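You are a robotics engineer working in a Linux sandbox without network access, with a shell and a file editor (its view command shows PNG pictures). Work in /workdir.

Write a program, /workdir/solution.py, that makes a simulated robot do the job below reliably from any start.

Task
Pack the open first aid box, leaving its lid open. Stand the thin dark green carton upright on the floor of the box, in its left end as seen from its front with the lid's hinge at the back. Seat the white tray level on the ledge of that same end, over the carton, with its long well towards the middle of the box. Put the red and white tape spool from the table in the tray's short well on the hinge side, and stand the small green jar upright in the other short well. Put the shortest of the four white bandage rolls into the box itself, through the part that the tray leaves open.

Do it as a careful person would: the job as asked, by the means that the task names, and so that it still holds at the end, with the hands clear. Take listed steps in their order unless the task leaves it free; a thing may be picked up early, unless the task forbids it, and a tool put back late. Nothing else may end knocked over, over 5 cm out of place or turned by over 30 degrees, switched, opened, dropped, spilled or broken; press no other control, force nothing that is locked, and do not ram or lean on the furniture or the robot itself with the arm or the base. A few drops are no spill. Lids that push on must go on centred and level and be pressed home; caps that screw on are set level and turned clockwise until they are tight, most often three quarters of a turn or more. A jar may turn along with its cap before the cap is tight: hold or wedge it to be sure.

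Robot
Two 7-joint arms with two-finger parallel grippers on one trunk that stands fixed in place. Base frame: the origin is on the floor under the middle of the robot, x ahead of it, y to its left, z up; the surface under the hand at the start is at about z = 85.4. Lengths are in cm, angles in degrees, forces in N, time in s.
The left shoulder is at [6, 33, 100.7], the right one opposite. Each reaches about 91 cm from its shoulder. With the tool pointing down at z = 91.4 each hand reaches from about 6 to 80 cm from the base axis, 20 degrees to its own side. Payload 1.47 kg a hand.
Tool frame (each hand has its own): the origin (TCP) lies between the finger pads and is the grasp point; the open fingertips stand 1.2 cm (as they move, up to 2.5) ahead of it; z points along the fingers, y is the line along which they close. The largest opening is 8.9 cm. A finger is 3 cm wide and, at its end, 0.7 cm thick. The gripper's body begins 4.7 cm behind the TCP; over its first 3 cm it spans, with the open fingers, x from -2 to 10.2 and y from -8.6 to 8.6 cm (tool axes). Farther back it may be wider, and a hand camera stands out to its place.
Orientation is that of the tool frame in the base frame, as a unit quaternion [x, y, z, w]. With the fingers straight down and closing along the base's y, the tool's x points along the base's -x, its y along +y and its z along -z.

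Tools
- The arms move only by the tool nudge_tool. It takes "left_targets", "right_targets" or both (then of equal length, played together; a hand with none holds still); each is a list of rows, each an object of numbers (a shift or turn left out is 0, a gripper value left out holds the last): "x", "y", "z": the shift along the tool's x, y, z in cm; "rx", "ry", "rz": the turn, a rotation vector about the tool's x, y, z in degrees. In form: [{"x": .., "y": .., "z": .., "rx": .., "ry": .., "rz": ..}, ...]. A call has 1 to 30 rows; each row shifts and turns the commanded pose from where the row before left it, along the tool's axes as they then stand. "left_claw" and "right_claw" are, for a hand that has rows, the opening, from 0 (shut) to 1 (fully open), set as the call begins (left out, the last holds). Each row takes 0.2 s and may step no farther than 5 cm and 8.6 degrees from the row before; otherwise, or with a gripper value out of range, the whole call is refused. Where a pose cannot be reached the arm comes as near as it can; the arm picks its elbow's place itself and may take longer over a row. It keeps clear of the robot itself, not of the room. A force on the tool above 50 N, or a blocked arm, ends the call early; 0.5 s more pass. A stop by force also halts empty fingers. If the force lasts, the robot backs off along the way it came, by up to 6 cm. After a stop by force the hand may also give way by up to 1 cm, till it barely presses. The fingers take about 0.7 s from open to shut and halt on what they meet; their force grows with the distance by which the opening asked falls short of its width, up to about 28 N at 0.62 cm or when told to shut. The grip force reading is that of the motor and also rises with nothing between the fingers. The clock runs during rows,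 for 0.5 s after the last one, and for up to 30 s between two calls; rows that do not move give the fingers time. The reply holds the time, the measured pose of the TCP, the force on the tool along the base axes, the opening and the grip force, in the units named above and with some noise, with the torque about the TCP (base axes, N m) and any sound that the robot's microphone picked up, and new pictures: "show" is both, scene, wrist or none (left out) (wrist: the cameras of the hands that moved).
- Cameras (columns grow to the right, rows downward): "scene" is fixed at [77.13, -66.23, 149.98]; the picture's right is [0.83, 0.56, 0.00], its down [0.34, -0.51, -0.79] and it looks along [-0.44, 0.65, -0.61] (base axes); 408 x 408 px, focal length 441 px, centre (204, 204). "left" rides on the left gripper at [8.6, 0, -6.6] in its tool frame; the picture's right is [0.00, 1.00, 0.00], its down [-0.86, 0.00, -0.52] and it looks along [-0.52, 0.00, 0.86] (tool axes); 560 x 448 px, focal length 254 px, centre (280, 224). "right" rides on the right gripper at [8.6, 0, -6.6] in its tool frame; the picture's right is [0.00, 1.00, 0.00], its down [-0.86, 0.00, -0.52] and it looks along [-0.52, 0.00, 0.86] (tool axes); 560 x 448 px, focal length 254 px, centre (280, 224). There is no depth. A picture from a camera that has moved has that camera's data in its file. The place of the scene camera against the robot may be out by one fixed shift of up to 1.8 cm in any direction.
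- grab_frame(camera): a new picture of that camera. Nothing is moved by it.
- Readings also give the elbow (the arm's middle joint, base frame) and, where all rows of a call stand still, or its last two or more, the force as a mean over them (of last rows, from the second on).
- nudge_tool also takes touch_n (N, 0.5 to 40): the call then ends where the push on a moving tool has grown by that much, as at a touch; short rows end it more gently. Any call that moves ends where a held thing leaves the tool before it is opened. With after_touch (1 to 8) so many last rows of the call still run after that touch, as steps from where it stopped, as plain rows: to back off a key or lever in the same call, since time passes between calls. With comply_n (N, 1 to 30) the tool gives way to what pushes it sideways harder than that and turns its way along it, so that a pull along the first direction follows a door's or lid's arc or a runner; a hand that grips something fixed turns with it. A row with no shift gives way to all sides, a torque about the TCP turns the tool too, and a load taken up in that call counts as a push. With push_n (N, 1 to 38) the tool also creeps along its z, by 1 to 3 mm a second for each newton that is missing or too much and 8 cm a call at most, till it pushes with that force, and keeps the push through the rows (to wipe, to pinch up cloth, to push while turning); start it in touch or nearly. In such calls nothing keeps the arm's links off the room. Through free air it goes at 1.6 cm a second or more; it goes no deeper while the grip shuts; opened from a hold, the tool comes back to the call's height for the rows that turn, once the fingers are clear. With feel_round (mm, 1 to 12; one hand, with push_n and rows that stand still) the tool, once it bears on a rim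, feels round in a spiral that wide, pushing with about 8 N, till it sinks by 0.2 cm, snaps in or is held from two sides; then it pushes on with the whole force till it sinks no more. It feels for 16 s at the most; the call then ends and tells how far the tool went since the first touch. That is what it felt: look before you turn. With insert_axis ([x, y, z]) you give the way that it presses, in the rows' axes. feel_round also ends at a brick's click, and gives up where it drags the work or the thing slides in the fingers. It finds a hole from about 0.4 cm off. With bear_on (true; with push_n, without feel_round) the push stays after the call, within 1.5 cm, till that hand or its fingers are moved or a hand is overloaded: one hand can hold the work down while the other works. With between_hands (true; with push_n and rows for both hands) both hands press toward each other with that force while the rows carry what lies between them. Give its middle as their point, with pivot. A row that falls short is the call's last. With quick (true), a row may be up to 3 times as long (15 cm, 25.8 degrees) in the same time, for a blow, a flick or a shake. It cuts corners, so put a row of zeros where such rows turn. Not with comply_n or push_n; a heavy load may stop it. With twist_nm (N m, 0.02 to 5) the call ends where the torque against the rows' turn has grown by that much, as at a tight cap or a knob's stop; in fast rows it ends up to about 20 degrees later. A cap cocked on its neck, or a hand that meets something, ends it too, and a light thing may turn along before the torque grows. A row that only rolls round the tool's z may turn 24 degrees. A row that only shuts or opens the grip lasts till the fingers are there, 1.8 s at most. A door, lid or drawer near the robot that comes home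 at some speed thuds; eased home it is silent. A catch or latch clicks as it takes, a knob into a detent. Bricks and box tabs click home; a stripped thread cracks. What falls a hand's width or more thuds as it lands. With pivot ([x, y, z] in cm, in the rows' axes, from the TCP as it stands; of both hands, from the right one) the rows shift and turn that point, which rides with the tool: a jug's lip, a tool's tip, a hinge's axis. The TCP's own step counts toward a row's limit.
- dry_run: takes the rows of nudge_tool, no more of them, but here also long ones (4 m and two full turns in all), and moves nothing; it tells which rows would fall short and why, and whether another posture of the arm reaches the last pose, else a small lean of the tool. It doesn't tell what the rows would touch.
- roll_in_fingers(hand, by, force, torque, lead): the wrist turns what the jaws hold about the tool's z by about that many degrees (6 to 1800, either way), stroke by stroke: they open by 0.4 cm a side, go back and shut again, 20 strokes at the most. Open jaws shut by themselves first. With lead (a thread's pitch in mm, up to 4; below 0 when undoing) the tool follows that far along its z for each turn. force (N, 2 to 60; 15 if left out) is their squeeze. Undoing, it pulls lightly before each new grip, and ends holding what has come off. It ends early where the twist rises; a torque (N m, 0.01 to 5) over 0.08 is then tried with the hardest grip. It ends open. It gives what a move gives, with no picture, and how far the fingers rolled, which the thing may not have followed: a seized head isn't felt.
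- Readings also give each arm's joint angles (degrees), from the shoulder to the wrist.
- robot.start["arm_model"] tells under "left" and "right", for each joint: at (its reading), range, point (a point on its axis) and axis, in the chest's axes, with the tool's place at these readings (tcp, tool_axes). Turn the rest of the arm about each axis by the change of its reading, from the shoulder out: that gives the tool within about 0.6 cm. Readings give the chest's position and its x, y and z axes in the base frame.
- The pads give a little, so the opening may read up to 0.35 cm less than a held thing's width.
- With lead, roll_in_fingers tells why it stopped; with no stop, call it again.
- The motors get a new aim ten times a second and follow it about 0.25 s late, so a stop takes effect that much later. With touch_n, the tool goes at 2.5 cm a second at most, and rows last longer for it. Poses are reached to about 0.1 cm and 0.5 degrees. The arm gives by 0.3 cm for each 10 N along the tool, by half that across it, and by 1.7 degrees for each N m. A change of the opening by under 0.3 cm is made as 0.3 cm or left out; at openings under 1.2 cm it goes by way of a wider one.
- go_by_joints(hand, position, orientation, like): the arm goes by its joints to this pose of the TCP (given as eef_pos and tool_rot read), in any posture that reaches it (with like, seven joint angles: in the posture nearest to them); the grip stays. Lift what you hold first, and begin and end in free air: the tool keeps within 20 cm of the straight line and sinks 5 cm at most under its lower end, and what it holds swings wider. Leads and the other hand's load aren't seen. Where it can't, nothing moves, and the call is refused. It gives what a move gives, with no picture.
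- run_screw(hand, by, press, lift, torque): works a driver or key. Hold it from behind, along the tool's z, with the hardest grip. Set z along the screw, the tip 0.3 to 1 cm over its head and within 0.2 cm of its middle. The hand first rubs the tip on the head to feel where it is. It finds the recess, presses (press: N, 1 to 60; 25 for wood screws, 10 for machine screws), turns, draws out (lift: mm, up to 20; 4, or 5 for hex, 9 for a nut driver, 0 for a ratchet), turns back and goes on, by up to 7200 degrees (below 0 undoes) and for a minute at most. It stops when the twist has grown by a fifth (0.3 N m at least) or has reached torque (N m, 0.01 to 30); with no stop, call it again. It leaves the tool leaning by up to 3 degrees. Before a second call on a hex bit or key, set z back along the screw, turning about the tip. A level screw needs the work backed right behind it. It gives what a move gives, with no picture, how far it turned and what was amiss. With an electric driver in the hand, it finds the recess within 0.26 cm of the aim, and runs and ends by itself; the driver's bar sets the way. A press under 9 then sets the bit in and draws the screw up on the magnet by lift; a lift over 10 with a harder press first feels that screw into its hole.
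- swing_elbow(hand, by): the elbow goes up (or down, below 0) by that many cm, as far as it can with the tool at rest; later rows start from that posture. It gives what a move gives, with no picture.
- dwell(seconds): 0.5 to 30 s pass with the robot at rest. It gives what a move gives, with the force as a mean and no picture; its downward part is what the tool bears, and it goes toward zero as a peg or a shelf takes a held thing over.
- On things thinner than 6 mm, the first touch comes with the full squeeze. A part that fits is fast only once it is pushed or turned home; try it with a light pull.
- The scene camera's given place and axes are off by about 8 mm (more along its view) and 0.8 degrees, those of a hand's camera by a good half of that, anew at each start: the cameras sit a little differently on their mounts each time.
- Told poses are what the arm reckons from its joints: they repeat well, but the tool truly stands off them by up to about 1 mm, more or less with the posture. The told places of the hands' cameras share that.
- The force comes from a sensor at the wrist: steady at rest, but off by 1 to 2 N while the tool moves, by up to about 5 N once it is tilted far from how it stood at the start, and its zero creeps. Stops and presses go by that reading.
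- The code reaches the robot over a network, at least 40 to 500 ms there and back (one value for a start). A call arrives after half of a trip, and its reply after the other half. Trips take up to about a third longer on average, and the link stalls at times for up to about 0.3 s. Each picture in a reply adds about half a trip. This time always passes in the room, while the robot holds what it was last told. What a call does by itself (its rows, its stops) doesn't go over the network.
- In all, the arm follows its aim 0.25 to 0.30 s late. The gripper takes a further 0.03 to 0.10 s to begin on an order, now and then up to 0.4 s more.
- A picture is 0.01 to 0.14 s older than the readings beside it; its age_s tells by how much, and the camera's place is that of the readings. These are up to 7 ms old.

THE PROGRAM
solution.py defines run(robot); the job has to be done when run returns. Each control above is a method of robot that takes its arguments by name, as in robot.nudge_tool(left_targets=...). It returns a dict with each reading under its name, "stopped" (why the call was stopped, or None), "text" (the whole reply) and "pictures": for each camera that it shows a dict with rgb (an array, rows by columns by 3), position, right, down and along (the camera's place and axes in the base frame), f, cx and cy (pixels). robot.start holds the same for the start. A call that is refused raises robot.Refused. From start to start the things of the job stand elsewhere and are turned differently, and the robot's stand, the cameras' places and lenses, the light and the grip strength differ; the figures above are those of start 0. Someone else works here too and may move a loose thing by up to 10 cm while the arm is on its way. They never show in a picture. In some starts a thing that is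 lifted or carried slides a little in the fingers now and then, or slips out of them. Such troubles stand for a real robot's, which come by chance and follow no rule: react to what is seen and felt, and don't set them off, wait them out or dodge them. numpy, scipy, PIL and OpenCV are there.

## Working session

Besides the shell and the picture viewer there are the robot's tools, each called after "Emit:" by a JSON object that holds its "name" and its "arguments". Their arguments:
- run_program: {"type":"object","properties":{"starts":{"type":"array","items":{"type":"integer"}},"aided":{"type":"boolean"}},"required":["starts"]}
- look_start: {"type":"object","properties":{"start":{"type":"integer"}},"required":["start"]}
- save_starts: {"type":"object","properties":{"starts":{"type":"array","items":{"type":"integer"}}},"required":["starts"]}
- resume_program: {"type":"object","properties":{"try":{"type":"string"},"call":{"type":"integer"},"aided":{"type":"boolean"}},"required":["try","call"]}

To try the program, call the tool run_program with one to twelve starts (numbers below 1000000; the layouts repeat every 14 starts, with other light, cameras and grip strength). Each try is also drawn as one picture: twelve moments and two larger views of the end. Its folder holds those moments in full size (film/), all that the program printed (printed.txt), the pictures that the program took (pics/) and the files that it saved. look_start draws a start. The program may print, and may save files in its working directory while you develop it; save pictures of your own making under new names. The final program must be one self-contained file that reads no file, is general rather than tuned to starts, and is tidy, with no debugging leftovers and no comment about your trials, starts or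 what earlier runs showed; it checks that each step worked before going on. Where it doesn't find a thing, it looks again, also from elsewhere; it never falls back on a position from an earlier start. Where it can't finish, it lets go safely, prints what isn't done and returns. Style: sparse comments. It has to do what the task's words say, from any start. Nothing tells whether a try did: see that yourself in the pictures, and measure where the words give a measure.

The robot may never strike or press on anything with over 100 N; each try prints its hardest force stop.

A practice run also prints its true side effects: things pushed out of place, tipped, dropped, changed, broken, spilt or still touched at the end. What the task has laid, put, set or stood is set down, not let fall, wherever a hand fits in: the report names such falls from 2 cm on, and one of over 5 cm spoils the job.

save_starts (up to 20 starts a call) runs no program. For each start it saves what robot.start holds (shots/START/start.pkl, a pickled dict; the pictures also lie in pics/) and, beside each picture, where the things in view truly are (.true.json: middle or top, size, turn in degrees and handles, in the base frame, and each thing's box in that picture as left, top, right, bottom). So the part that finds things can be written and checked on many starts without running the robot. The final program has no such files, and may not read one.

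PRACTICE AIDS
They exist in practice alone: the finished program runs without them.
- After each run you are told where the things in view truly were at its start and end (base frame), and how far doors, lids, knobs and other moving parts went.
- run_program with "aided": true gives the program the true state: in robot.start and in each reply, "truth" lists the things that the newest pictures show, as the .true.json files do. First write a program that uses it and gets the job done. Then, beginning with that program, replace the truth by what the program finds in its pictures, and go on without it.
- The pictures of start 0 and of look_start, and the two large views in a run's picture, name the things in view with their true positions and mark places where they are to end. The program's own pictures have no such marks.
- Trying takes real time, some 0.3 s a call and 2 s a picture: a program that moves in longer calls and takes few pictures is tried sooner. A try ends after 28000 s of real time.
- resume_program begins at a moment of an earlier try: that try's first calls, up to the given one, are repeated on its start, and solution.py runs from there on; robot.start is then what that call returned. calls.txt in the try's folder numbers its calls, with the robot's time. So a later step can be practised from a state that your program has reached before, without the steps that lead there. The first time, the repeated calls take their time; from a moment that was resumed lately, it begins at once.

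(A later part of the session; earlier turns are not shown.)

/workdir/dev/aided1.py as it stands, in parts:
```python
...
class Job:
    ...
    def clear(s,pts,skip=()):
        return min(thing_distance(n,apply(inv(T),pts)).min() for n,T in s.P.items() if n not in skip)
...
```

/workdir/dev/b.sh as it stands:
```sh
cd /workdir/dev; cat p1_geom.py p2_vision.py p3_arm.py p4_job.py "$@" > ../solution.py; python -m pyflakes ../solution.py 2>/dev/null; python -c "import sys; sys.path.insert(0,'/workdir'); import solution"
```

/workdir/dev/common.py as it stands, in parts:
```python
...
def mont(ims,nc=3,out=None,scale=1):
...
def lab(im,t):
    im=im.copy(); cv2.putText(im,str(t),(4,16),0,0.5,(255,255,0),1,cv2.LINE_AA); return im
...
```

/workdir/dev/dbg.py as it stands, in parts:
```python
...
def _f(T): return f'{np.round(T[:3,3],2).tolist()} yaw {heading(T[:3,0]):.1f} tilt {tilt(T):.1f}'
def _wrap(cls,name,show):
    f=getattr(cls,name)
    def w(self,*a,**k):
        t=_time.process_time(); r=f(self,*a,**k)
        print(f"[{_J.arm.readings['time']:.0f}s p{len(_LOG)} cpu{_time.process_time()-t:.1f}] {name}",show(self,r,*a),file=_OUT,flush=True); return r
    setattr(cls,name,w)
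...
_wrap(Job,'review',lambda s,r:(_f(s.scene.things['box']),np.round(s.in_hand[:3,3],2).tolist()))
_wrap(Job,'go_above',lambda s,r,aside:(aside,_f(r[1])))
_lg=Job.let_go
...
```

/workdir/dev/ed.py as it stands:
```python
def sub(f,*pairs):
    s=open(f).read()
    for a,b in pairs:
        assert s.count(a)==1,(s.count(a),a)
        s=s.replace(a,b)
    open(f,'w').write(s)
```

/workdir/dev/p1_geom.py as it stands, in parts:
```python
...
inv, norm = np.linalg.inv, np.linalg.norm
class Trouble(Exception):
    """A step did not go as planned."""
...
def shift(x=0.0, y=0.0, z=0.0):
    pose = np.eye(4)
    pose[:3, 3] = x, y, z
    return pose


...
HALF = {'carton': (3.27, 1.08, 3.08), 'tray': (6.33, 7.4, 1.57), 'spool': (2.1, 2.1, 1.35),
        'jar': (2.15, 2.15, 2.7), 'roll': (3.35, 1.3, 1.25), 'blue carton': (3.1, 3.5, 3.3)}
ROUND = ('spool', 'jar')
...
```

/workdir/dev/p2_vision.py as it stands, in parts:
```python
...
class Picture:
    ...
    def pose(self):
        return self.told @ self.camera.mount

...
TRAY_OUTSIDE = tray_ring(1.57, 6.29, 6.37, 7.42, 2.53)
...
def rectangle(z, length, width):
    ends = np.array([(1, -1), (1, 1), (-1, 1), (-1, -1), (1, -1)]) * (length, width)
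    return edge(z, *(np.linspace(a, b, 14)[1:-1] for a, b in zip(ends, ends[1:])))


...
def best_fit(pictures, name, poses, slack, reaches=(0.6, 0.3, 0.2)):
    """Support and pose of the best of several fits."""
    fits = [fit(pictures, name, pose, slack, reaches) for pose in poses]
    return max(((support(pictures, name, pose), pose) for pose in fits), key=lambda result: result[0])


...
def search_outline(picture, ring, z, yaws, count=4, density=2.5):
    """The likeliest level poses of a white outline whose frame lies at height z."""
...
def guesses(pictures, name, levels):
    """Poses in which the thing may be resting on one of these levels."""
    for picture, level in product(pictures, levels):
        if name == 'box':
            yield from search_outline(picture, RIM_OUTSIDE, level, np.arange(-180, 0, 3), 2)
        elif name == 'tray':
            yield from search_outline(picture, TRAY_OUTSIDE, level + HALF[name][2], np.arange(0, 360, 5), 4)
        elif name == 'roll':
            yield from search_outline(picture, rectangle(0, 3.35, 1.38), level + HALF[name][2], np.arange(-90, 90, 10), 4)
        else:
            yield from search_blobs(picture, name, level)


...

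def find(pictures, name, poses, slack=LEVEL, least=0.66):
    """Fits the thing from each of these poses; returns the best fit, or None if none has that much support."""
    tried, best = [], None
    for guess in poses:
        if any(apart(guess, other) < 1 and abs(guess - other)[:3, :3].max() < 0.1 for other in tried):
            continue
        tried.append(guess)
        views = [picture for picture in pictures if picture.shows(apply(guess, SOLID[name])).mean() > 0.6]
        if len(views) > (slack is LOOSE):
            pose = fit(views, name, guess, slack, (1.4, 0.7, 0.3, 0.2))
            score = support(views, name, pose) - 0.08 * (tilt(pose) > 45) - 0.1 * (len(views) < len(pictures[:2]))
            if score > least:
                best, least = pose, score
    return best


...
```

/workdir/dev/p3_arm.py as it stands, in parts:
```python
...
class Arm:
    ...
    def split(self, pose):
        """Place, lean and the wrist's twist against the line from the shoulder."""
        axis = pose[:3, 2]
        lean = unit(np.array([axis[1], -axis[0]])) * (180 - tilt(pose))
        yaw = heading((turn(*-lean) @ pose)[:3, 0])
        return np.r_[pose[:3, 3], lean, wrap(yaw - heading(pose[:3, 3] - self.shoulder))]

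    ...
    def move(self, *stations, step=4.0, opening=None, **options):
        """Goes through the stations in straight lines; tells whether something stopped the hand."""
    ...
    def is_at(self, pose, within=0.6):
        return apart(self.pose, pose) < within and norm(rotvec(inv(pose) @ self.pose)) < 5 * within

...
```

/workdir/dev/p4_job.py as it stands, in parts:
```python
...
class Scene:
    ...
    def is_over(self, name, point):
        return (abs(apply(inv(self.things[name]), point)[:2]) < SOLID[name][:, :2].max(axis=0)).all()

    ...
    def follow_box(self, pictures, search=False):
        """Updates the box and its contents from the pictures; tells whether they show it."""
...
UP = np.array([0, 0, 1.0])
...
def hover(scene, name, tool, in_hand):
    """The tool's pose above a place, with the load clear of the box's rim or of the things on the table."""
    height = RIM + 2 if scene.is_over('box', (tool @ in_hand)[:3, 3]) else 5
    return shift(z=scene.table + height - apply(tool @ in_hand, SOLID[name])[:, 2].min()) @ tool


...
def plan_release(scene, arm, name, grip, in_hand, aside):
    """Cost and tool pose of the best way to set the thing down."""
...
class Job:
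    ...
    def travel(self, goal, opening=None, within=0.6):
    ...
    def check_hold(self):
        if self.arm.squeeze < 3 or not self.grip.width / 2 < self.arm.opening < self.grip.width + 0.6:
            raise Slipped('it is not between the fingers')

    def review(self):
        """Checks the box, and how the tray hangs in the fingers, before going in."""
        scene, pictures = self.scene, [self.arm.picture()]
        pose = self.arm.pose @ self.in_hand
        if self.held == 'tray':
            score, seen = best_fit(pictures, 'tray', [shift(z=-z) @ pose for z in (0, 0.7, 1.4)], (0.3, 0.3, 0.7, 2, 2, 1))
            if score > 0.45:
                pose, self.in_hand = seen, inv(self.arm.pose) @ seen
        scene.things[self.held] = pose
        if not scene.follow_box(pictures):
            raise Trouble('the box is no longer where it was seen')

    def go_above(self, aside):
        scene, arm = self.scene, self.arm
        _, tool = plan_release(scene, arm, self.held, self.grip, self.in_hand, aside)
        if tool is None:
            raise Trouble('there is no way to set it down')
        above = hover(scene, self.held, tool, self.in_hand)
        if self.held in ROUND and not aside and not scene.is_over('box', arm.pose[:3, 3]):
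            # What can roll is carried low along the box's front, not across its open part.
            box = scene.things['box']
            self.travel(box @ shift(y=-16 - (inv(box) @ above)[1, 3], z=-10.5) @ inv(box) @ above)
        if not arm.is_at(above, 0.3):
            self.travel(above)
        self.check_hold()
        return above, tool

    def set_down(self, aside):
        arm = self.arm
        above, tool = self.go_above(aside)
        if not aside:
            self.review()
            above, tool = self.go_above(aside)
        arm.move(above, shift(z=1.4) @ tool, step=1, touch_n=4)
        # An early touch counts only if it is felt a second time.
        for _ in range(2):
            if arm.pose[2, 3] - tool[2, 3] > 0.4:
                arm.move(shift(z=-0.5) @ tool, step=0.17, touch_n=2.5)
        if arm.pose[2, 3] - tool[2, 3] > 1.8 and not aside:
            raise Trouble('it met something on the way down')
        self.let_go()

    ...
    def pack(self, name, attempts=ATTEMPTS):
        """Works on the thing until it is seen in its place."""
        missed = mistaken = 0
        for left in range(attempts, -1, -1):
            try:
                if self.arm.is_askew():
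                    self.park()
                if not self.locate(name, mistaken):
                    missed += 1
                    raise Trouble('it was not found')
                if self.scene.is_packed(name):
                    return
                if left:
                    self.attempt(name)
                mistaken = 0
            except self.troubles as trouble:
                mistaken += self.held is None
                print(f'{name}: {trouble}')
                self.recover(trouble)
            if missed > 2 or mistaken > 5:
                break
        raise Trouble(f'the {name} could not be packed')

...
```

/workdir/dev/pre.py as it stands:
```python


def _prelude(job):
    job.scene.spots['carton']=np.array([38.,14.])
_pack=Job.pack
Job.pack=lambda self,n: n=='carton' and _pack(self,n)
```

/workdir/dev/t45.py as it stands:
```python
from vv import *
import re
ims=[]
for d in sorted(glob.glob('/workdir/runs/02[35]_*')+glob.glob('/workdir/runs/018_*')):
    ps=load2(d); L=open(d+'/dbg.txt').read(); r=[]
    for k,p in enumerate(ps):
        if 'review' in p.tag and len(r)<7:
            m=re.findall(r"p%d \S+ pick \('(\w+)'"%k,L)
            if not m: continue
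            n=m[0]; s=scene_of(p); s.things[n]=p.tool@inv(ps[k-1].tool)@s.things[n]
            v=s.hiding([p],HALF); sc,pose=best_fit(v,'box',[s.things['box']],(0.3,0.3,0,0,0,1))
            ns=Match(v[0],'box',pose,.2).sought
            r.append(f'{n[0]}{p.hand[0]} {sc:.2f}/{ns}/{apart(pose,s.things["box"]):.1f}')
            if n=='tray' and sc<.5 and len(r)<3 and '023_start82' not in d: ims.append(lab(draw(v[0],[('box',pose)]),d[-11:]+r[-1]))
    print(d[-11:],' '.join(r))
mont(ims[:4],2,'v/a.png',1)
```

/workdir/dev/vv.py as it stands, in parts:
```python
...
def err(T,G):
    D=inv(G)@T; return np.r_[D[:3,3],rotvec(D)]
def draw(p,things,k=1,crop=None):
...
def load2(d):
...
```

```bash
cd /workdir/dev; python - <<'E'
from ed import sub
s=open('p4_job.py').read()
a=s.index('    def review(self):'); b=s.index("        arm.move(above, shift(z=1.4) @ tool")
new='''    def release_poses(self, aside):
        """The tool's poses above the place and at it."""
        _, tool = plan_release(self.scene, self.arm, self.held, self.grip, self.in_hand, aside)
        if tool is None:
            raise Trouble('there is no way to set it down')
        return hover(self.scene, self.held, tool, self.in_hand), tool

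    def carry_to_box(self):
        above, box = self.release_poses(aside=False)[0], self.scene.things['box']
        if self.held in ROUND and not self.scene.is_over('box', self.arm.pose[:3, 3]):
            # What can roll is carried low along the box's front, not across its open part.
            self.travel(box @ shift(y=-16 - (inv(box) @ above)[1, 3], z=-10.5) @ inv(box) @ above)
        if self.held == 'tray' and above[:3, 0] @ box[:3, 0] < 0:
            # Right above its seat the tray would hide the box from the camera.
            above = shift(*4 * box[:3, 0]) @ above
        self.travel(above, within=3)
        self.check_hold()

    def review(self):
        """Checks the box, and how the tray hangs in the fingers, before going in."""
        picture = self.arm.picture()
        if self.held == 'tray':
            self.in_hand = inv(picture.tool) @ hanging_tray(picture, picture.tool @ self.in_hand)
        self.scene.things[self.held] = picture.tool @ self.in_hand
        if not self.scene.follow_box([picture]):
            raise Trouble('the box is no longer where it was seen')

    def set_down(self, aside):
        arm = self.arm
        if not aside:
            self.carry_to_box()
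            self.review()
        above, tool = self.release_poses(aside)
        if not arm.is_at(above, 0.3):
            self.travel(above)
        self.check_hold()
'''
open('p4_job.py','w').write(s[:a]+new+s[b:])
sub('p2_vision.py',('''def find(pictures''','''def hanging_tray(picture, pose):
    """Where the held tray is; its pinched wall can only sink and swing between the fingers."""
    closing = picture.tool[:3, 1]
    slack = [(0, 0, 0.7, 0, 0, 0), (*np.cross(closing, (0, 0, 0.05)), 0, 0, 0), (0, 0, 0, *2 * closing)]
    score, seen = best_fit([picture], 'tray', [shift(z=-z) @ pose for z in (0, 0.5, 1, 1.5)], slack)
    return seen if score > 0.45 else pose


def find(pictures'''),
('''        elif name == 'tray':
            yield from search_outline(picture, TRAY_OUTSIDE, level + HALF[name][2], np.arange(0, 360, 5), 4)
        elif name == 'roll':
            yield from search_outline(picture, rectangle(0, 3.35, 1.38), level + HALF[name][2], np.arange(-90, 90, 10), 4)
''','''        elif name == 'tray':
            yield from search_outline(picture, TRAY_OUTSIDE, level + HALF[name][2], np.arange(0, 360, 5))
        elif name == 'roll':
            yield from search_outline(picture, rectangle(0, 3.35, 1.38), level + HALF[name][2], np.arange(-90, 90, 10))
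'''))
sub('dbg.py',("_wrap(Job,'go_above',lambda s,r,aside:(aside,_f(r[1])))","_wrap(Job,'release_poses',lambda s,r,*a:(a,_f(r[1])))"))
E
grep -n go_above drop.py pre.py l.sh t*.py | head; sed -i 's/go_above/release_poses/' l.sh; sh b.sh; awk 'length>120{print FILENAME": "FNR": "$0}' p?_*.py; sh b.sh dbg.py
```

```text
l.sh:1:grep -v "print p\|follow\|go_above\|review\|let go" /workdir/runs/$1/dbg.txt | sed -n "$2p" | sed 's/stopped in row//; s/ hand): the forc.\?.\? / /' | cut -c1-130
t24.py:14:            if n in sl and j<len(L) and (any('left the' in s or 'STOP' in s and 'forc' not in s for s in seg) or not drops and sum('go_above' in s for s in seg)<2):
```

```bash
cd /workdir/dev; python - <<'E'
from ed import sub
sub('p4_job.py',("""                if not aside:
                    self.tried.clear()
""",""),("""        missed = mistaken = 0
""","""        missed = mistaken = 0
        self.tried = []
"""))
E
sh b.sh dbg.py
```

```text
(no output)
```

Emit:
{"name": "run_program", "arguments": {"starts": [89,94,95,96,97,98,99,100,101,102,103,104]}}

```text
start 89: the program ran to its end; ended at 271 s after 129 calls; force stops 0; side effects: none; picture: runs/026_start89/film.png
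truly, at the start (base frame, cm): dark green carton middle [42.0, 10.7, 88.0], turned 13.0 degrees; left end of the first aid box top [62.5, 1.3, 85.2], turned -93.0 degrees; white tray middle [34.0, -7.9, 86.5], turned -43.0 degrees; first aid box ledge top [62.5, 1.4, 94.2], turned -93.0 degrees; tape spool middle [52.3, -30.3, 86.3], turned -73.0 degrees; tray's back well top [35.3, -4.2, 85.2], turned -43.0 degrees; green balm jar middle [41.1, -21.7, 87.4], turned -93.0 degrees; tray's front well top [30.5, -9.3, 85.2], turned -43.0 degrees; short bandage roll middle [66.2, -30.3, 86.2]; first aid box middle [62.4, -4.9, 91.2], turned -93.0 degrees; balm jar lid middle [41.1, -21.7, 89.6], turned -93.0 degrees; white tape cover middle [52.3, -30.3, 86.3], turned -73.0 degrees; light blue carton middle [64.4, -7.3, 88.5], turned -92.0 degrees; first aid box lid middle [77.6, -5.8, 104.2], turned to 115.0 degrees (shut 0.0, open 115.0)
truly, at the end (base frame, cm): dark green carton middle [62.6, 1.3, 88.3], turned -3.0 degrees; white tray middle [62.5, 1.2, 95.7], turned -93.0 degrees; first aid box ledge top [62.5, 1.4, 94.2], turned -93.0 degrees; tape spool middle [66.3, 2.4, 95.8], turned -84.0 degrees; tray's back well top [66.1, 2.6, 94.4], turned -93.0 degrees; green balm jar middle [59.5, 2.8, 96.9], turned -110.0 degrees; tray's front well top [59.1, 3.0, 94.4], turned -93.0 degrees; short bandage roll middle [61.4, -13.3, 86.5]; first aid box middle [62.4, -4.9, 91.2], turned -93.0 degrees; gauze packet middle [59.3, -42.5, 85.4]; bandage roll middle [61.1, -33.7, 86.1]
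truly, parts that move: first aid box lid turns from 0 (shut) to 115 (open) degrees: 115 at the start, 115 to 115 on the way, 115 at the end; red carrying handle turns from 0 (shut) to 90 (open) degrees: 0 at the start, 0 to 0.1 on the way, 0.1 at the end
The box is packed.
time 270.8

start 94: the program ran to its end; ended at 271 s after 131 calls; force stops 0; side effects: none; picture: runs/026_start94/film.png
truly, at the start (base frame, cm): dark green carton middle [38.1, 14.2, 87.5], turned -103.0 degrees; left end of the first aid box top [59.2, 4.8, 84.7], turned -90.0 degrees; white tray middle [30.5, -4.5, 86.0], turned 10.0 degrees; first aid box ledge top [59.2, 4.9, 93.6], turned -90.0 degrees; tape spool middle [50.7, -27.4, 85.8], turned -70.0 degrees; tray's back well top [28.3, -1.3, 84.7], turned 10.0 degrees; green balm jar middle [39.1, -19.4, 86.9], turned -90.0 degrees; tray's front well top [29.5, -8.2, 84.7], turned 10.0 degrees; short bandage roll middle [64.7, -26.6, 85.7]; first aid box middle [59.5, -1.4, 90.7], turned -90.0 degrees; balm jar lid middle [39.1, -19.4, 89.1], turned -90.0 degrees; white tape cover middle [50.7, -27.4, 85.8], turned -70.0 degrees; red latch middle [75.3, -1.4, 112.6], turned to -20.0 degrees (shut 0.0, open 80.0); light blue carton middle [61.6, -3.7, 88.0], turned -89.0 degrees; bandage roll middle [60.2, -29.9, 85.6]; first aid box lid middle [74.7, -1.4, 103.7], turned to 115.0 degrees (shut 0.0, open 115.0)
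truly, at the end (base frame, cm): white tray middle [59.2, 4.8, 95.2], turned -90.0 degrees; first aid box ledge top [59.2, 4.9, 93.6], turned -90.0 degrees; tape spool middle [63.0, 6.5, 95.3], turned -73.0 degrees; tray's back well top [62.7, 6.4, 93.9], turned -90.0 degrees; green balm jar middle [55.7, 6.5, 96.4], turned -118.0 degrees; tray's front well top [55.7, 6.4, 93.9], turned -90.0 degrees; short bandage roll middle [59.1, -9.9, 86.0]; first aid box middle [59.5, -1.4, 90.7], turned -90.0 degrees; gauze packet middle [58.4, -39.1, 84.9]; bandage roll middle [59.9, -29.8, 85.6]; balm jar lid middle [55.7, 6.5, 98.6], turned -118.0 degrees
truly, parts that move: red latch turns from 0 (shut) to 80 (open) degrees: -20 at the start, -20 to -20 on the way, -20 at the end; first aid box lid turns from 0 (shut) to 115 (open) degrees: 115 at the start, 115 to 115 on the way, 115 at the end; red carrying handle turns from 0 (shut) to 90 (open) degrees: 0 at the start, 0 to 0.1 on the way, 0.1 at the end
The box is packed.
time 271.3

start 95: the program ran to its end; ended at 298 s after 131 calls; force stops 0; side effects: none; picture: runs/026_start95/film.png
truly, at the start (base frame, cm): dark green carton middle [34.1, 19.6, 87.9], turned -127.0 degrees; left end of the first aid box top [57.0, 9.1, 85.1], turned -87.0 degrees; white tray middle [36.9, 6.2, 86.4], turned -157.0 degrees; first aid box ledge top [57.0, 9.2, 94.1], turned -87.0 degrees; tape spool middle [50.3, -23.5, 86.2], turned -67.0 degrees; tray's back well top [39.8, 3.6, 85.1], turned -157.0 degrees; green balm jar middle [38.3, -16.1, 87.3], turned -87.0 degrees; tray's front well top [37.0, 10.0, 85.1], turned -157.0 degrees; short bandage roll middle [64.2, -22.0, 86.1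]; first aid box middle [57.7, 2.9, 91.1], turned -87.0 degrees; balm jar lid middle [38.3, -16.1, 89.5], turned -87.0 degrees
truly, at the end (base frame, cm): dark green carton middle [57.1, 9.1, 88.2], turned 163.0 degrees; white tray middle [57.1, 8.9, 95.6], turned -87.0 degrees; first aid box ledge top [57.0, 9.2, 94.1], turned -87.0 degrees; tape spool middle [60.7, 10.5, 95.7], turned -79.0 degrees; tray's back well top [60.5, 10.7, 94.3], turned -87.0 degrees; green balm jar middle [53.5, 10.4, 96.8], turned -117.0 degrees; tray's front well top [53.5, 10.3, 94.3], turned -87.0 degrees; short bandage roll middle [57.7, -5.6, 86.4]; first aid box middle [57.7, 2.9, 91.1], turned -87.0 degrees; gauze packet middle [58.7, -34.8, 85.3]; balm jar lid middle [53.5, 10.4, 99.0], turned -117.0 degrees; bandage roll middle [59.6, -25.9, 86.0]; white tape cover middle [60.7, 10.5, 95.7], turned -79.0 degrees
truly, parts that move: red latch turns from 0 (shut) to 80 (open) degrees: -20 at the start, -20 to -20 on the way, -20 at the end; first aid box lid turns from 0 (shut) to 115 (open) degrees: 115 at the start, 115 to 115 on the way, 115 at the end; red carrying handle turns from 0 (shut) to 90 (open) degrees: 0 at the start, 0 to 0.1 on the way, 0.1 at the end
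The box is packed.
time 298.4

start 96: the program ran to its end; ended at 310 s after 149 calls; force stops 0; side effects: none; picture: runs/026_start96/film.png
truly, at the start (base frame, cm): dark green carton middle [45.9, 11.4, 87.5], turned -96.0 degrees; left end of the first aid box top [63.8, -0.2, 84.7], turned -96.0 degrees; white tray middle [40.1, -9.0, 86.0], turned -171.0 degrees; first aid box ledge top [63.8, -0.1, 93.6], turned -96.0 degrees; tape spool middle [52.2, -31.4, 85.8], turned -76.0 degrees; tray's back well top [42.2, -12.2, 84.7], turned -171.0 degrees; green balm jar middle [41.5, -22.3, 86.9], turned -96.0 degrees; tray's front well top [41.2, -5.2, 84.7], turned -171.0 degrees; short bandage roll middle [66.2, -32.0, 85.7]; first aid box middle [63.5, -6.4, 90.7], turned -96.0 degrees; balm jar lid middle [41.5, -22.3, 89.1], turned -96.0 degrees; white tape cover middle [52.2, -31.4, 85.8], turned -76.0 degrees
truly, at the end (base frame, cm): dark green carton middle [63.8, -0.2, 87.8], turned -146.0 degrees; white tray middle [63.8, -0.3, 95.2], turned -96.0 degrees; first aid box ledge top [63.8, -0.1, 93.6], turned -96.0 degrees; tape spool middle [67.7, 0.8, 95.3], turned -81.0 degrees; tray's back well top [67.5, 0.9, 93.9], turned -96.0 degrees; green balm jar middle [60.5, 1.6, 96.4], turned -111.0 degrees; tray's front well top [60.5, 1.6, 93.9], turned -96.0 degrees; short bandage roll middle [62.1, -14.8, 86.0]; first aid box middle [63.5, -6.4, 90.7], turned -96.0 degrees; gauze packet middle [58.7, -43.8, 84.9]; bandage roll middle [61.1, -34.7, 85.6]
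truly, parts that move: red latch turns from 0 (shut) to 80 (open) degrees: -20 at the start, -20 to -20 on the way, -20 at the end; first aid box lid turns from 0 (shut) to 115 (open) degrees: 115 at the start, 115 to 115 on the way, 115 at the end; red carrying handle turns from 0 (shut) to 90 (open) degrees: 0 at the start, 0 to 0.2 on the way, 0.2 at the end
carton: it slipped out of the fingers
The box is packed.
time 309.7

start 97: the program ran to its end; ended at 351 s after 169 calls; force stops 0; side effects: none; picture: runs/026_start97/film.png
truly, at the start (base frame, cm): dark green carton middle [38.4, 9.9, 87.4], turned 35.0 degrees; left end of the first aid box top [59.4, -0.9, 84.6], turned -95.0 degrees; white tray middle [39.5, -10.6, 85.9], turned 71.0 degrees; first aid box ledge top [59.4, -0.8, 93.5], turned -95.0 degrees; tape spool middle [48.0, -32.1, 85.7], turned -75.0 degrees; tray's back well top [35.7, -11.0, 84.6], turned 71.0 degrees; green balm jar middle [37.2, -23.1, 86.8], turned -95.0 degrees; tray's front well top [42.3, -13.2, 84.6], turned 71.0 degrees; short bandage roll middle [61.9, -32.7, 85.6]; first aid box middle [59.1, -7.1, 90.6], turned -95.0 degrees; balm jar lid middle [37.2, -23.1, 89.0], turned -95.0 degrees; white tape cover middle [48.0, -32.1, 85.7], turned -75.0 degrees; light blue carton middle [61.0, -9.6, 87.9], turned -94.0 degrees; bandage roll middle [57.1, -35.5, 85.5]
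truly, at the end (base frame, cm): dark green carton middle [59.3, -1.0, 87.7], turned -25.0 degrees; white tray middle [59.3, -1.1, 95.1], turned -95.0 degrees; first aid box ledge top [59.4, -0.8, 93.5], turned -95.0 degrees; tape spool middle [63.3, 0.0, 95.2], turned -81.0 degrees; tray's back well top [62.9, 0.2, 93.8], turned -95.0 degrees; green balm jar middle [56.0, 0.8, 96.3], turned -67.0 degrees; tray's front well top [56.0, 0.8, 93.8], turned -95.0 degrees; short bandage roll middle [57.8, -15.5, 85.9]; first aid box middle [59.1, -7.1, 90.6], turned -95.0 degrees; gauze packet middle [54.5, -44.6, 84.8]; bandage roll middle [56.7, -35.8, 85.5]; bandage roll middle [67.3, -48.5, 85.6]
truly, parts that move: first aid box lid turns from 0 (shut) to 115 (open) degrees: 115 at the start, 115 to 115 on the way, 115 at the end; red carrying handle turns from 0 (shut) to 90 (open) degrees: 0 at the start, 0 to 0.1 on the way, 0.1 at the end
carton: it slipped out of the fingers
jar: it slipped out of the fingers
The box is packed.
time 351.0

start 98: the program ran to its end; ended at 296 s after 133 calls; force stops 0; side effects: none; picture: runs/026_start98/film.png
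truly, at the start (base frame, cm): dark green carton middle [35.9, 11.9, 88.8], turned -97.0 degrees; left end of the first aid box top [58.4, 1.8, 86.0], turned -93.0 degrees; white tray middle [33.2, -4.7, 87.2], turned 34.0 degrees; first aid box ledge top [58.4, 1.9, 94.9], turned -93.0 degrees; tape spool middle [48.6, -29.9, 87.0], turned -73.0 degrees; tray's back well top [29.9, -2.7, 86.0], turned 34.0 degrees; green balm jar middle [37.3, -21.5, 88.2], turned -93.0 degrees; tray's front well top [33.8, -8.6, 86.0], turned 34.0 degrees; short bandage roll middle [62.5, -29.8, 87.0]; first aid box middle [58.4, -4.4, 92.0], turned -93.0 degrees; balm jar lid middle [37.3, -21.5, 90.4], turned -93.0 degrees; red latch middle [74.3, -5.1, 113.9], turned to -20.0 degrees (shut 0.0, open 80.0); first aid box lid middle [73.7, -5.1, 104.9], turned to 115.0 degrees (shut 0.0, open 115.0); light blue carton middle [60.5, -6.7, 89.3], turned -92.0 degrees; red carrying handle middle [73.8, -5.1, 102.2], turned to 0.0 degrees (shut 0.0, open 90.0); white tape cover middle [48.6, -29.9, 87.1], turned -73.0 degrees
truly, at the end (base frame, cm): dark green carton middle [58.4, 1.8, 89.1], turned 158.0 degrees; white tray middle [58.3, 1.8, 96.4], turned -93.0 degrees; first aid box ledge top [58.4, 1.9, 94.9], turned -93.0 degrees; tape spool middle [62.1, 3.2, 96.5], turned -76.0 degrees; tray's back well top [61.9, 3.2, 95.2], turned -93.0 degrees; green balm jar middle [55.1, 3.5, 97.7], turned -140.0 degrees; tray's front well top [54.9, 3.6, 95.2], turned -93.0 degrees; short bandage roll middle [57.5, -12.8, 87.3]; first aid box middle [58.4, -4.4, 92.0], turned -93.0 degrees; gauze packet middle [55.8, -42.0, 86.2]; bandage roll middle [58.0, -32.0, 87.1]
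truly, parts that move: red latch turns from 0 (shut) to 80 (open) degrees: -20 at the start, -20 to -20 on the way, -20 at the end; first aid box lid turns from 0 (shut) to 115 (open) degrees: 115 at the start, 115 to 115 on the way, 115 at the end; red carrying handle turns from 0 (shut) to 90 (open) degrees: 0 at the start, 0 to 0.1 on the way, 0.1 at the end
The box is packed.
time 296.4

start 99: the program ran to its end; ended at 289 s after 133 calls; force stops 0; side effects: none; picture: runs/026_start99/film.png
truly, at the start (base frame, cm): dark green carton middle [39.3, 18.2, 87.8], turned 1.0 degrees; left end of the first aid box top [60.4, 6.8, 85.0], turned -95.0 degrees; white tray middle [31.9, 6.7, 86.2], turned 94.0 degrees; first aid box ledge top [60.4, 6.9, 93.9], turned -95.0 degrees; tape spool middle [49.2, -24.5, 86.0], turned -75.0 degrees; tray's back well top [28.5, 4.9, 85.0], turned 94.0 degrees; green balm jar middle [38.4, -15.6, 87.2], turned -95.0 degrees; tray's front well top [35.5, 5.3, 85.0], turned 94.0 degrees; short bandage roll middle [63.2, -24.9, 86.0]; first aid box middle [60.2, 0.6, 91.0], turned -95.0 degrees; balm jar lid middle [38.4, -15.6, 89.4], turned -95.0 degrees; white tape cover middle [49.2, -24.5, 86.1], turned -75.0 degrees; bandage roll middle [58.4, -27.8, 85.9]; red latch middle [76.0, -0.8, 112.9], turned to -20.0 degrees (shut 0.0, open 80.0); light blue carton middle [62.1, -1.8, 88.3], turned -94.0 degrees; gauze packet middle [55.9, -36.9, 85.2]
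truly, at the end (base frame, cm): dark green carton middle [60.5, 6.8, 88.1], turned -25.0 degrees; left end of the first aid box top [60.4, 6.8, 85.0], turned -95.0 degrees; white tray middle [60.4, 6.7, 95.4], turned -95.0 degrees; first aid box ledge top [60.4, 6.9, 93.9], turned -95.0 degrees; tape spool middle [64.2, 8.0, 95.5], turned -100.0 degrees; tray's back well top [64.1, 8.0, 94.2], turned -95.0 degrees; green balm jar middle [57.2, 8.6, 96.7], turned -85.0 degrees; tray's front well top [57.1, 8.6, 94.2], turned -95.0 degrees; short bandage roll middle [58.8, -7.7, 86.3]; first aid box middle [60.2, 0.6, 91.0], turned -95.0 degrees; gauze packet middle [55.9, -36.9, 85.2]; bandage roll middle [58.1, -28.0, 85.9]; balm jar lid middle [57.2, 8.6, 98.9], turned -85.0 degrees
truly, parts that move: red latch turns from 0 (shut) to 80 (open) degrees: -20 at the start, -20 to -20 on the way, -20 at the end; first aid box lid turns from 0 (shut) to 115 (open) degrees: 115 at the start, 115 to 115 on the way, 115 at the end; red carrying handle turns from 0 (shut) to 90 (open) degrees: 0 at the start, 0 to 0.1 on the way, 0.1 at the end
The box is packed.
time 289.4

start 100: the program ran to its end; ended at 346 s after 155 calls; force stops 0; side effects: none; picture: runs/026_start100/film.png
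truly, at the start (base frame, cm): dark green carton middle [44.6, 21.8, 88.8], turned 4.0 degrees; left end of the first aid box top [62.4, 9.3, 86.0], turned -94.0 degrees; white tray middle [33.5, 4.3, 87.2], turned -3.0 degrees; first aid box ledge top [62.4, 9.4, 94.9], turned -94.0 degrees; tape spool middle [51.8, -22.2, 87.0], turned -74.0 degrees; tray's back well top [32.1, 7.9, 86.0], turned -3.0 degrees; green balm jar middle [40.8, -13.5, 88.2], turned -94.0 degrees; tray's front well top [31.7, 0.9, 86.0], turned -3.0 degrees; short bandage roll middle [65.8, -22.4, 87.0]; first aid box middle [62.3, 3.1, 92.0], turned -94.0 degrees; balm jar lid middle [40.8, -13.5, 90.4], turned -94.0 degrees; red latch middle [78.1, 2.0, 113.9], turned to -20.0 degrees (shut 0.0, open 80.0); light blue carton middle [64.2, 0.7, 89.3], turned -93.0 degrees
truly, at the end (base frame, cm): dark green carton middle [62.3, 9.3, 89.1], turned -24.0 degrees; left end of the first aid box top [62.3, 9.3, 86.0], turned -94.0 degrees; white tray middle [62.3, 9.2, 96.4], turned -94.0 degrees; first aid box ledge top [62.4, 9.4, 94.9], turned -94.0 degrees; tape spool middle [66.0, 10.5, 96.5], turned -93.0 degrees; tray's back well top [65.9, 10.6, 95.2], turned -94.0 degrees; green balm jar middle [59.2, 11.1, 97.7], turned -80.0 degrees; tray's front well top [59.0, 11.1, 95.2], turned -94.0 degrees; short bandage roll middle [61.0, -5.2, 87.3]; first aid box middle [62.2, 3.1, 92.0], turned -94.0 degrees; gauze packet middle [58.7, -34.5, 86.2]; balm jar lid middle [59.2, 11.1, 99.9], turned -80.0 degrees; bandage roll middle [60.8, -25.4, 86.9]
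truly, parts that move: red latch turns from 0 (shut) to 80 (open) degrees: -20 at the start, -20 to -20 on the way, -20 at the end; first aid box lid turns from 0 (shut) to 115 (open) degrees: 115 at the start, 115 to 115 on the way, 115 at the end; red carrying handle turns from 0 (shut) to 90 (open) degrees: 0 at the start, 0 to 0.2 on the way, 0.2 at the end
carton: it met something on the way down
The box is packed.
time 345.6

start 101: the program ran to its end; ended at 305 s after 134 calls; force stops 0; side effects: none; picture: runs/026_start101/film.png
truly, at the start (base frame, cm): dark green carton middle [37.5, 9.2, 87.6], turned -62.0 degrees; left end of the first aid box top [57.5, -0.6, 84.8], turned -95.0 degrees; white tray middle [31.1, -7.6, 86.1], turned 36.0 degrees; first aid box ledge top [57.5, -0.5, 93.7], turned -95.0 degrees; tape spool middle [46.2, -31.8, 85.9], turned -75.0 degrees; tray's back well top [27.7, -5.7, 84.8], turned 36.0 degrees; green balm jar middle [35.3, -22.8, 87.0], turned -95.0 degrees; tray's front well top [31.8, -11.4, 84.8], turned 36.0 degrees; short bandage roll middle [60.1, -32.3, 85.8]; first aid box middle [57.2, -6.8, 90.8], turned -95.0 degrees; balm jar lid middle [35.3, -22.8, 89.2], turned -95.0 degrees; white tape cover middle [46.2, -31.8, 85.9], turned -75.0 degrees; light blue carton middle [59.1, -9.2, 88.1], turned -94.0 degrees; bandage roll middle [55.3, -35.2, 85.7]; red latch middle [73.0, -8.2, 112.7], turned to -20.0 degrees (shut 0.0, open 80.0); first aid box lid middle [72.4, -8.2, 103.7], turned to 115.0 degrees (shut 0.0, open 115.0)
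truly, at the end (base frame, cm): dark green carton middle [57.6, -0.6, 87.9], turned 155.0 degrees; white tray middle [57.5, -0.5, 95.3], turned -96.0 degrees; first aid box ledge top [57.5, -0.5, 93.7], turned -95.0 degrees; tape spool middle [61.4, 0.7, 95.4], turned -80.0 degrees; tray's back well top [61.2, 0.7, 94.0], turned -96.0 degrees; green balm jar middle [54.3, 1.5, 96.5], turned -50.0 degrees; tray's front well top [54.2, 1.4, 94.0], turned -96.0 degrees; short bandage roll middle [55.9, -15.1, 86.1]; first aid box middle [57.2, -6.8, 90.8], turned -95.0 degrees; gauze packet middle [52.7, -44.2, 85.0]; bandage roll middle [55.1, -35.0, 85.7]; bandage roll middle [65.5, -48.1, 85.7]
truly, parts that move: red latch turns from 0 (shut) to 80 (open) degrees: -20 at the start, -20 to -20 on the way, -20 at the end; first aid box lid turns from 0 (shut) to 115 (open) degrees: 115 at the start, 115 to 115 on the way, 115 at the end; red carrying handle turns from 0 (shut) to 90 (open) degrees: 0 at the start, 0 to 0.1 on the way, 0.1 at the end
The box is packed.
time 305.1

start 102: the program ran to its end; ended at 281 s after 137 calls; force stops 0; side effects: none; picture: runs/026_start102/film.png
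truly, at the start (base frame, cm): dark green carton middle [34.1, 20.1, 87.1], turned -83.0 degrees; left end of the first aid box top [54.1, 12.6, 84.3], turned -83.0 degrees; white tray middle [28.1, 5.9, 85.6], turned 44.0 degrees; first aid box ledge top [54.1, 12.7, 93.3], turned -83.0 degrees; tape spool middle [49.4, -20.3, 85.4], turned -63.0 degrees; tray's back well top [24.5, 7.3, 84.3], turned 44.0 degrees; green balm jar middle [37.0, -13.8, 86.5], turned -83.0 degrees; tray's front well top [29.4, 2.2, 84.3], turned 44.0 degrees; short bandage roll middle [63.2, -18.0, 85.3]; first aid box middle [55.1, 6.5, 90.3], turned -83.0 degrees; balm jar lid middle [37.0, -13.8, 88.7], turned -83.0 degrees; red latch middle [70.8, 8.3, 112.2], turned to -20.0 degrees (shut 0.0, open 80.0); first aid box lid middle [70.2, 8.2, 103.3], turned to 115.0 degrees (shut 0.0, open 115.0); red carrying handle middle [70.4, 8.2, 100.5], turned to 0.0 degrees (shut 0.0, open 90.0); light blue carton middle [57.5, 4.5, 87.6], turned -82.0 degrees
truly, at the end (base frame, cm): dark green carton middle [54.1, 12.5, 87.4], turned 167.0 degrees; white tray middle [54.1, 12.5, 94.8], turned -84.0 degrees; first aid box ledge top [54.1, 12.7, 93.3], turned -83.0 degrees; tape spool middle [57.6, 14.5, 94.9], turned 34.0 degrees; tray's back well top [57.4, 14.5, 93.5], turned -84.0 degrees; green balm jar middle [50.6, 13.8, 96.0], turned -12.0 degrees; tray's front well top [50.5, 13.7, 93.5], turned -84.0 degrees; short bandage roll middle [55.6, -2.0, 85.6]; first aid box middle [55.1, 6.5, 90.3], turned -83.0 degrees; balm jar lid middle [50.6, 13.8, 98.2], turned -12.0 degrees; gauze packet middle [58.4, -31.1, 84.5]; white tape cover middle [57.6, 14.5, 94.9], turned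 34.0 degrees; bandage roll middle [58.9, -21.9, 85.3]
truly, parts that move: red latch turns from 0 (shut) to 80 (open) degrees: -20 at the start, -20 to -20 on the way, -20 at the end; first aid box lid turns from 0 (shut) to 115 (open) degrees: 115 at the start, 115 to 115 on the way, 115 at the end; red carrying handle turns from 0 (shut) to 90 (open) degrees: 0 at the start, 0 to 0.1 on the way, 0.1 at the end
tray: it is no longer where it was seen
The box is packed.
time 280.9

start 103: the program ran to its end; ended at 296 s after 147 calls; force stops 0; side effects: none; picture: runs/026_start103/film.png
truly, at the start (base frame, cm): dark green carton middle [42.0, 10.7, 88.8], turned 13.0 degrees; left end of the first aid box top [62.5, 1.3, 86.0], turned -93.0 degrees; white tray middle [34.0, -7.9, 87.2], turned -43.0 degrees; first aid box ledge top [62.5, 1.4, 94.9], turned -93.0 degrees; tape spool middle [52.3, -30.3, 87.0], turned -73.0 degrees; tray's back well top [35.3, -4.2, 86.0], turned -43.0 degrees; green balm jar middle [41.1, -21.7, 88.2], turned -93.0 degrees; tray's front well top [30.5, -9.3, 86.0], turned -43.0 degrees; short bandage roll middle [66.2, -30.3, 87.0]; first aid box middle [62.4, -4.9, 92.0], turned -93.0 degrees; balm jar lid middle [41.1, -21.7, 90.4], turned -93.0 degrees; light blue carton middle [64.4, -7.3, 89.3], turned -92.0 degrees; red latch middle [78.2, -5.8, 113.9], turned to -20.0 degrees (shut 0.0, open 80.0); first aid box lid middle [77.6, -5.8, 104.9], turned to 115.0 degrees (shut 0.0, open 115.0)
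truly, at the end (base frame, cm): white tray middle [62.5, 1.3, 96.4], turned -93.0 degrees; first aid box ledge top [62.5, 1.4, 94.9], turned -93.0 degrees; tape spool middle [66.3, 2.7, 96.5], turned -77.0 degrees; tray's back well top [66.1, 2.7, 95.2], turned -93.0 degrees; green balm jar middle [59.2, 3.0, 97.7], turned -111.0 degrees; tray's front well top [59.1, 3.1, 95.2], turned -93.0 degrees; short bandage roll middle [61.4, -13.3, 87.3]; first aid box middle [62.4, -4.9, 92.0], turned -93.0 degrees; gauze packet middle [59.3, -42.5, 86.2]; bandage roll middle [61.2, -33.7, 86.9]
truly, parts that move: red latch turns from 0 (shut) to 80 (open) degrees: -20 at the start, -20 to -20 on the way, -20 at the end; first aid box lid turns from 0 (shut) to 115 (open) degrees: 115 at the start, 115 to 115 on the way, 115 at the end; red carrying handle turns from 0 (shut) to 90 (open) degrees: 0 at the start, 0 to 0.1 on the way, 0.1 at the end
carton: it slipped out of the fingers
The box is packed.
time 296.1

start 104: the program ran to its end; ended at 308 s after 130 calls; force stops 0; side effects: none; picture: runs/026_start104/film.png
truly, at the start (base frame, cm): dark green carton middle [37.7, 18.4, 87.2], turned 1.0 degrees; left end of the first aid box top [59.9, 8.0, 84.4], turned -90.0 degrees; white tray middle [38.1, 5.0, 85.7], turned 177.0 degrees; first aid box ledge top [59.9, 8.1, 93.4], turned -90.0 degrees; tape spool middle [51.5, -24.2, 85.5], turned -70.0 degrees; tray's back well top [39.5, 1.4, 84.4], turned 177.0 degrees; green balm jar middle [39.9, -16.2, 86.6], turned -90.0 degrees; tray's front well top [39.9, 8.4, 84.4], turned 177.0 degrees; short bandage roll middle [65.4, -23.4, 85.4]; first aid box middle [60.2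, 1.8, 90.4], turned -90.0 degrees; balm jar lid middle [39.9, -16.2, 88.8], turned -90.0 degrees; white tape cover middle [51.5, -24.2, 85.5], turned -70.0 degrees; red latch middle [76.1, 1.8, 112.3], turned to -20.0 degrees (shut 0.0, open 80.0)
truly, at the end (base frame, cm): dark green carton middle [59.9, 8.0, 87.5], turned -20.0 degrees; left end of the first aid box top [59.9, 8.0, 84.4], turned -90.0 degrees; white tray middle [59.9, 8.0, 94.9], turned -90.0 degrees; first aid box ledge top [59.9, 8.1, 93.4], turned -90.0 degrees; tape spool middle [63.5, 9.7, 95.0], turned -75.0 degrees; tray's back well top [63.4, 9.6, 93.6], turned -90.0 degrees; green balm jar middle [56.5, 9.6, 96.1], turned -149.0 degrees; tray's front well top [56.4, 9.6, 93.6], turned -90.0 degrees; short bandage roll middle [59.7, -6.6, 85.7]; first aid box middle [60.2, 1.8, 90.4], turned -90.0 degrees; gauze packet middle [59.2, -35.9, 84.6]; balm jar lid middle [56.5, 9.6, 98.3], turned -149.0 degrees; bandage roll middle [60.8, -26.6, 85.4]
truly, parts that move: red latch turns from 0 (shut) to 80 (open) degrees: -20 at the start, -20 to -20 on the way, -20 at the end; first aid box lid turns from 0 (shut) to 115 (open) degrees: 115 at the start, 115 to 115 on the way, 115 at the end; red carrying handle turns from 0 (shut) to 90 (open) degrees: 0 at the start, 0 to 0.1 on the way, 0.1 at the end
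The box is packed.
time 307.6
```

```bash
cd /workdir/dev; sed -i "s#glob.glob('/workdir/runs/02\[35\]_\*')+glob.glob('/workdir/runs/018_\*')#glob.glob('/workdir/runs/026_*')#; /^mont/d" t45.py; python t45.py; sh l.sh 026_start100 4,16
cat > t47.py <<'E'
from vv import *
import re
ims=[]
for s in (94,103):
    d=f'/workdir/runs/026_start{s}'; ps=load2(d); L=open(d+'/dbg.txt').read()
    k=int(re.findall(r"p(\d+) \S+ sight \('carton'",L)[-1])-1; k2=int(re.findall(r"p(\d+) \S+ sight \('roll'",L)[-1])-1
    ims+=[lab(draw(ps[j],[]),f'{s} {j}') for j in(k,k2)]
mont(ims,2,'v/a.png',.8)
E
python t47.py
```

```text
26_start100 cl 0.96/433/0.0 tl 0.96/158/0.0 sr 0.90/229/0.0 jr 0.97/305/0.0 rr 0.89/284/0.1
26_start101 cl 0.95/424/0.0 tl 0.98/123/0.0 sr 0.77/239/0.1 jr 0.87/246/0.0 rr 0.88/309/0.1
26_start102 cl 0.94/393/0.0 tl 0.97/100/0.0 sl 0.86/218/0.0 jl 0.99/208/0.0 rl 0.86/335/0.0
26_start103 cl 0.95/459/0.1 tl 0.97/194/0.0 sr 0.88/207/0.0 jr 0.94/230/0.0 rr 0.88/318/0.1
26_start104 cl 0.96/387/0.0 tl 0.98/187/0.1 sr 0.90/220/0.0 jr 0.95/285/0.0 rr 0.89/306/0.0
026_start89 cl 0.94/491/0.1 tl 0.93/205/0.0 sr 0.86/195/0.2 jr 0.60/220/0.0 rr 0.69/318/0.2
026_start94 cl 0.94/424/0.1 tl 0.98/132/0.0 sr 0.81/189/0.2 jr 0.91/228/0.0 rr 0.89/304/0.1
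026_start95 cl 0.96/372/0.0 tl 0.99/116/0.0 sr 0.84/215/0.2 jr 0.92/242/0.0 rr 0.90/314/0.0
026_start96 cl 0.94/477/0.0 tl 0.96/178/0.0 sr 0.80/245/0.2 jr 0.92/245/0.0 rr 0.88/292/0.1
026_start97 cl 0.96/404/0.0 tl 0.98/200/0.0 sr 0.82/171/0.1 jr 0.91/183/0.0 rr 0.86/311/0.1
026_start98 cl 0.95/426/0.0 tl 0.96/157/0.0 sr 0.81/255/0.0 jr 0.89/270/0.0 rr 0.89/304/0.1
026_start99 cl 0.93/411/0.0 tl 0.89/217/0.0 sr 0.85/227/0.1 jr 0.92/264/0.0 rr 0.85/293/0.2
[71s p10 cpu0.4] sight ('carton', 2, '[44.58, 21.84, 88.73] yaw 94.4 tilt 0.0')
[82s p12 cpu0.2] pick ('carton', 'left', '[44.58, 21.84, 91.55] yaw -85.6 tilt 180.0', 2.16, 16.6)
   STOP  14 (left carton [62.37, 9.24, 94.66] yaw -113.9 tilt 179.8 [0.2, -0.3, -0.4] [0.0, -0.5, 2.9] [-0.01, 0.06, 0.01]
   STOP  3 (left carton [62.27, 9.27, 94.68] yaw -113.9 tilt 179.6 [0.0, -0.5, 2.9] [0.1, -0.1, 1.4] [0.02, 0.08, 0.0]
   STOP  3 (left carton [62.28, 9.27, 94.68] yaw -113.9 tilt 179.6 [0.1, -0.1, 1.4] [0.0, 0.0, 0.9] [0.01, 0.03, 0.0]
[121s p17 cpu0.0] sight ('carton', 2, False)
[128s p19 cpu0.2] sight ('carton', 4, False)
[134s p21 cpu0.1] sight ('carton', 6, False)
[139s p23 cpu0.1] sight ('carton', 2, False)
[144s p25 cpu0.8] sight ('carton', 2, '[62.34, 9.17, 88.73] yaw 65.4 tilt 0.0')
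[152s p27 cpu0.7] sight ('tray', 2, '[33.43, 4.32, 87.22] yaw -2.9 tilt 0.0')
[163s p29 cpu0.2] pick ('tray', 'left', '[33.01, 4.34, 89.02] yaw -2.9 tilt 170.0', 0.29, 25.1)
   STOP  11 (left tray [62.39, 9.54, 98.26] yaw -94.0 tilt 170.1 [0.5, 0.3, -0.3] [0.5, 0.5, 1.0] [-0.09, 0.05, -0.03]
```

View /workdir/dev/v/a.png

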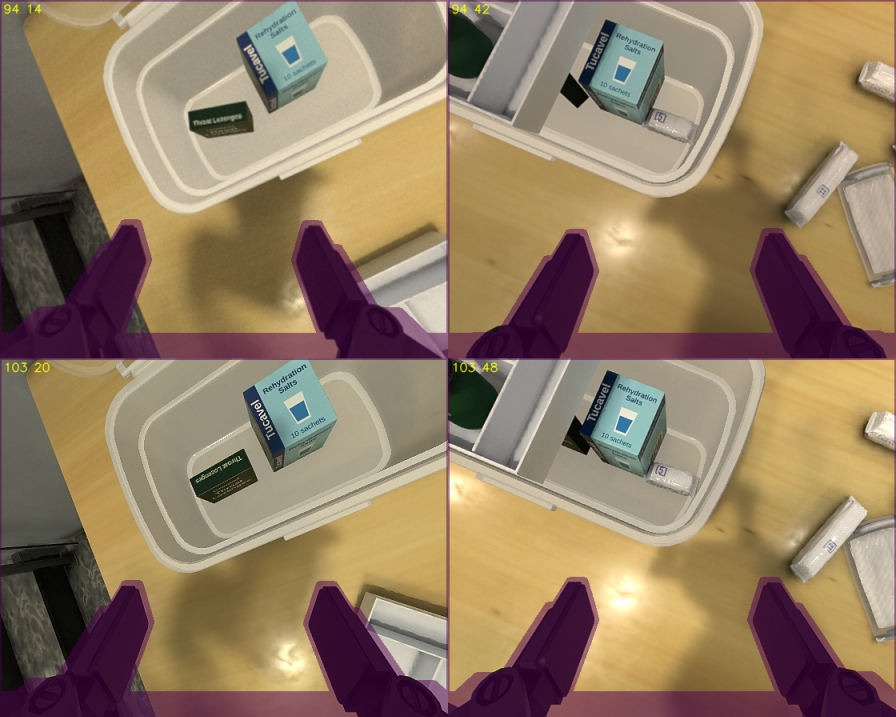

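```bash
cd /workdir/dev; cat > t48.py <<'E'
from vv import *
import re
ims=[]
for n in('carton','jar','spool'):
  A=[]
  for d in sorted(glob.glob('/workdir/runs/02[356]_*')+glob.glob('/workdir/runs/01[18]_*')):
    ps=load2(d); L=open(d+'/dbg.txt').read()
    for k,p in enumerate(ps):
        m=re.search(r"p%d \S+ pick \('%s'"%(k,n),L)
        if 'review' in p.tag and m:
            seg=L[m.end():].split('let go')[0].split('True')[0]
            g=re.findall(r"(?:go_above|release_poses).*?\[\S+, \S+, (\S+)\] yaw",seg); st=re.findall(r"STOP.*?\[\S+, \S+, (\S+)\] yaw",seg)
            if not st: continue
            early=float(st[-1])-float(g[-1])
            ih=inv(ps[k-1].tool)@p.things[n]; ih[1,3]=0
            pose=p.tool@ih
            y=p.tool[:3,1]; slack=[np.r_[.7*UP,0,0,0],np.r_[.05*np.cross(y,UP),0,0,0],np.r_[0,0,0,2*y]][:int(sys.argv[1])]
            sc,seen=best_fit([p],n,[shift(z=-z) @ pose for z in np.arange(0,3.1,.5)], slack); e=err(seen,pose)
            A.append((sc,early+e[2]))
            if early>.9 or abs(early+e[2])>.5: print(n,d[-11:],k,'early %.2f sc %.2f'%(early,sc),e[[0,2,4]])
            if early>2 and n=='carton': ims+=[draw(p,[(n,pose)]),draw(p,[(n,seen)])]
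  print(n,len(A),np.percentile(A,(0,5,50,95,100),axis=0).T)
mont(ims[:4],2,'v/a.png',.8)
E
python t48.py 2 | head -60
```

```text
carton 018_start66 12 early 10.54 sc 0.90 [-0.02 -1.23  0.  ]
carton 025_start85 18 early 1.69 sc 1.00 [ 0.   -1.78  0.  ]
carton 025_start87 32 early 2.33 sc 1.00 [ 0.01 -2.01 -0.  ]
carton 025_start88 12 early 0.96 sc 1.00 [-0.04 -0.64  0.  ]
carton 26_start100 12 early 2.72 sc 0.93 [ 0.   -0.11 -0.  ]
carton 026_start96 18 early 0.91 sc 1.00 [-0.   -1.01  0.  ]
carton 48 [[ 0.5   0.77  0.96  1.    1.  ]
 [-0.35 -0.23 -0.06  0.32  9.31]]
jar 023_start81 43 early 0.81 sc 0.44 [-0.01  0.45  0.  ]
jar 44 [[ 0.44  0.85  1.    1.    1.  ]
 [-0.16 -0.01  0.12  0.25  1.26]]
spool 023_start74 26 early 0.26 sc 1.00 [-0.   0.3 -0. ]
spool 023_start78 26 early 0.20 sc 1.00 [ 0.01  0.36 -0.  ]
spool 025_start82 26 early 0.13 sc 1.00 [ 0.06  0.38 -0.  ]
spool 025_start86 31 early 0.16 sc 1.00 [ 0.07  0.34 -0.  ]
spool 026_start89 26 early 0.03 sc 1.00 [ 0.03  0.47 -0.  ]
spool 44 [[ 0.46  0.9   1.    1.    1.  ]
 [-0.06  0.16  0.34  0.51  0.56]]
```

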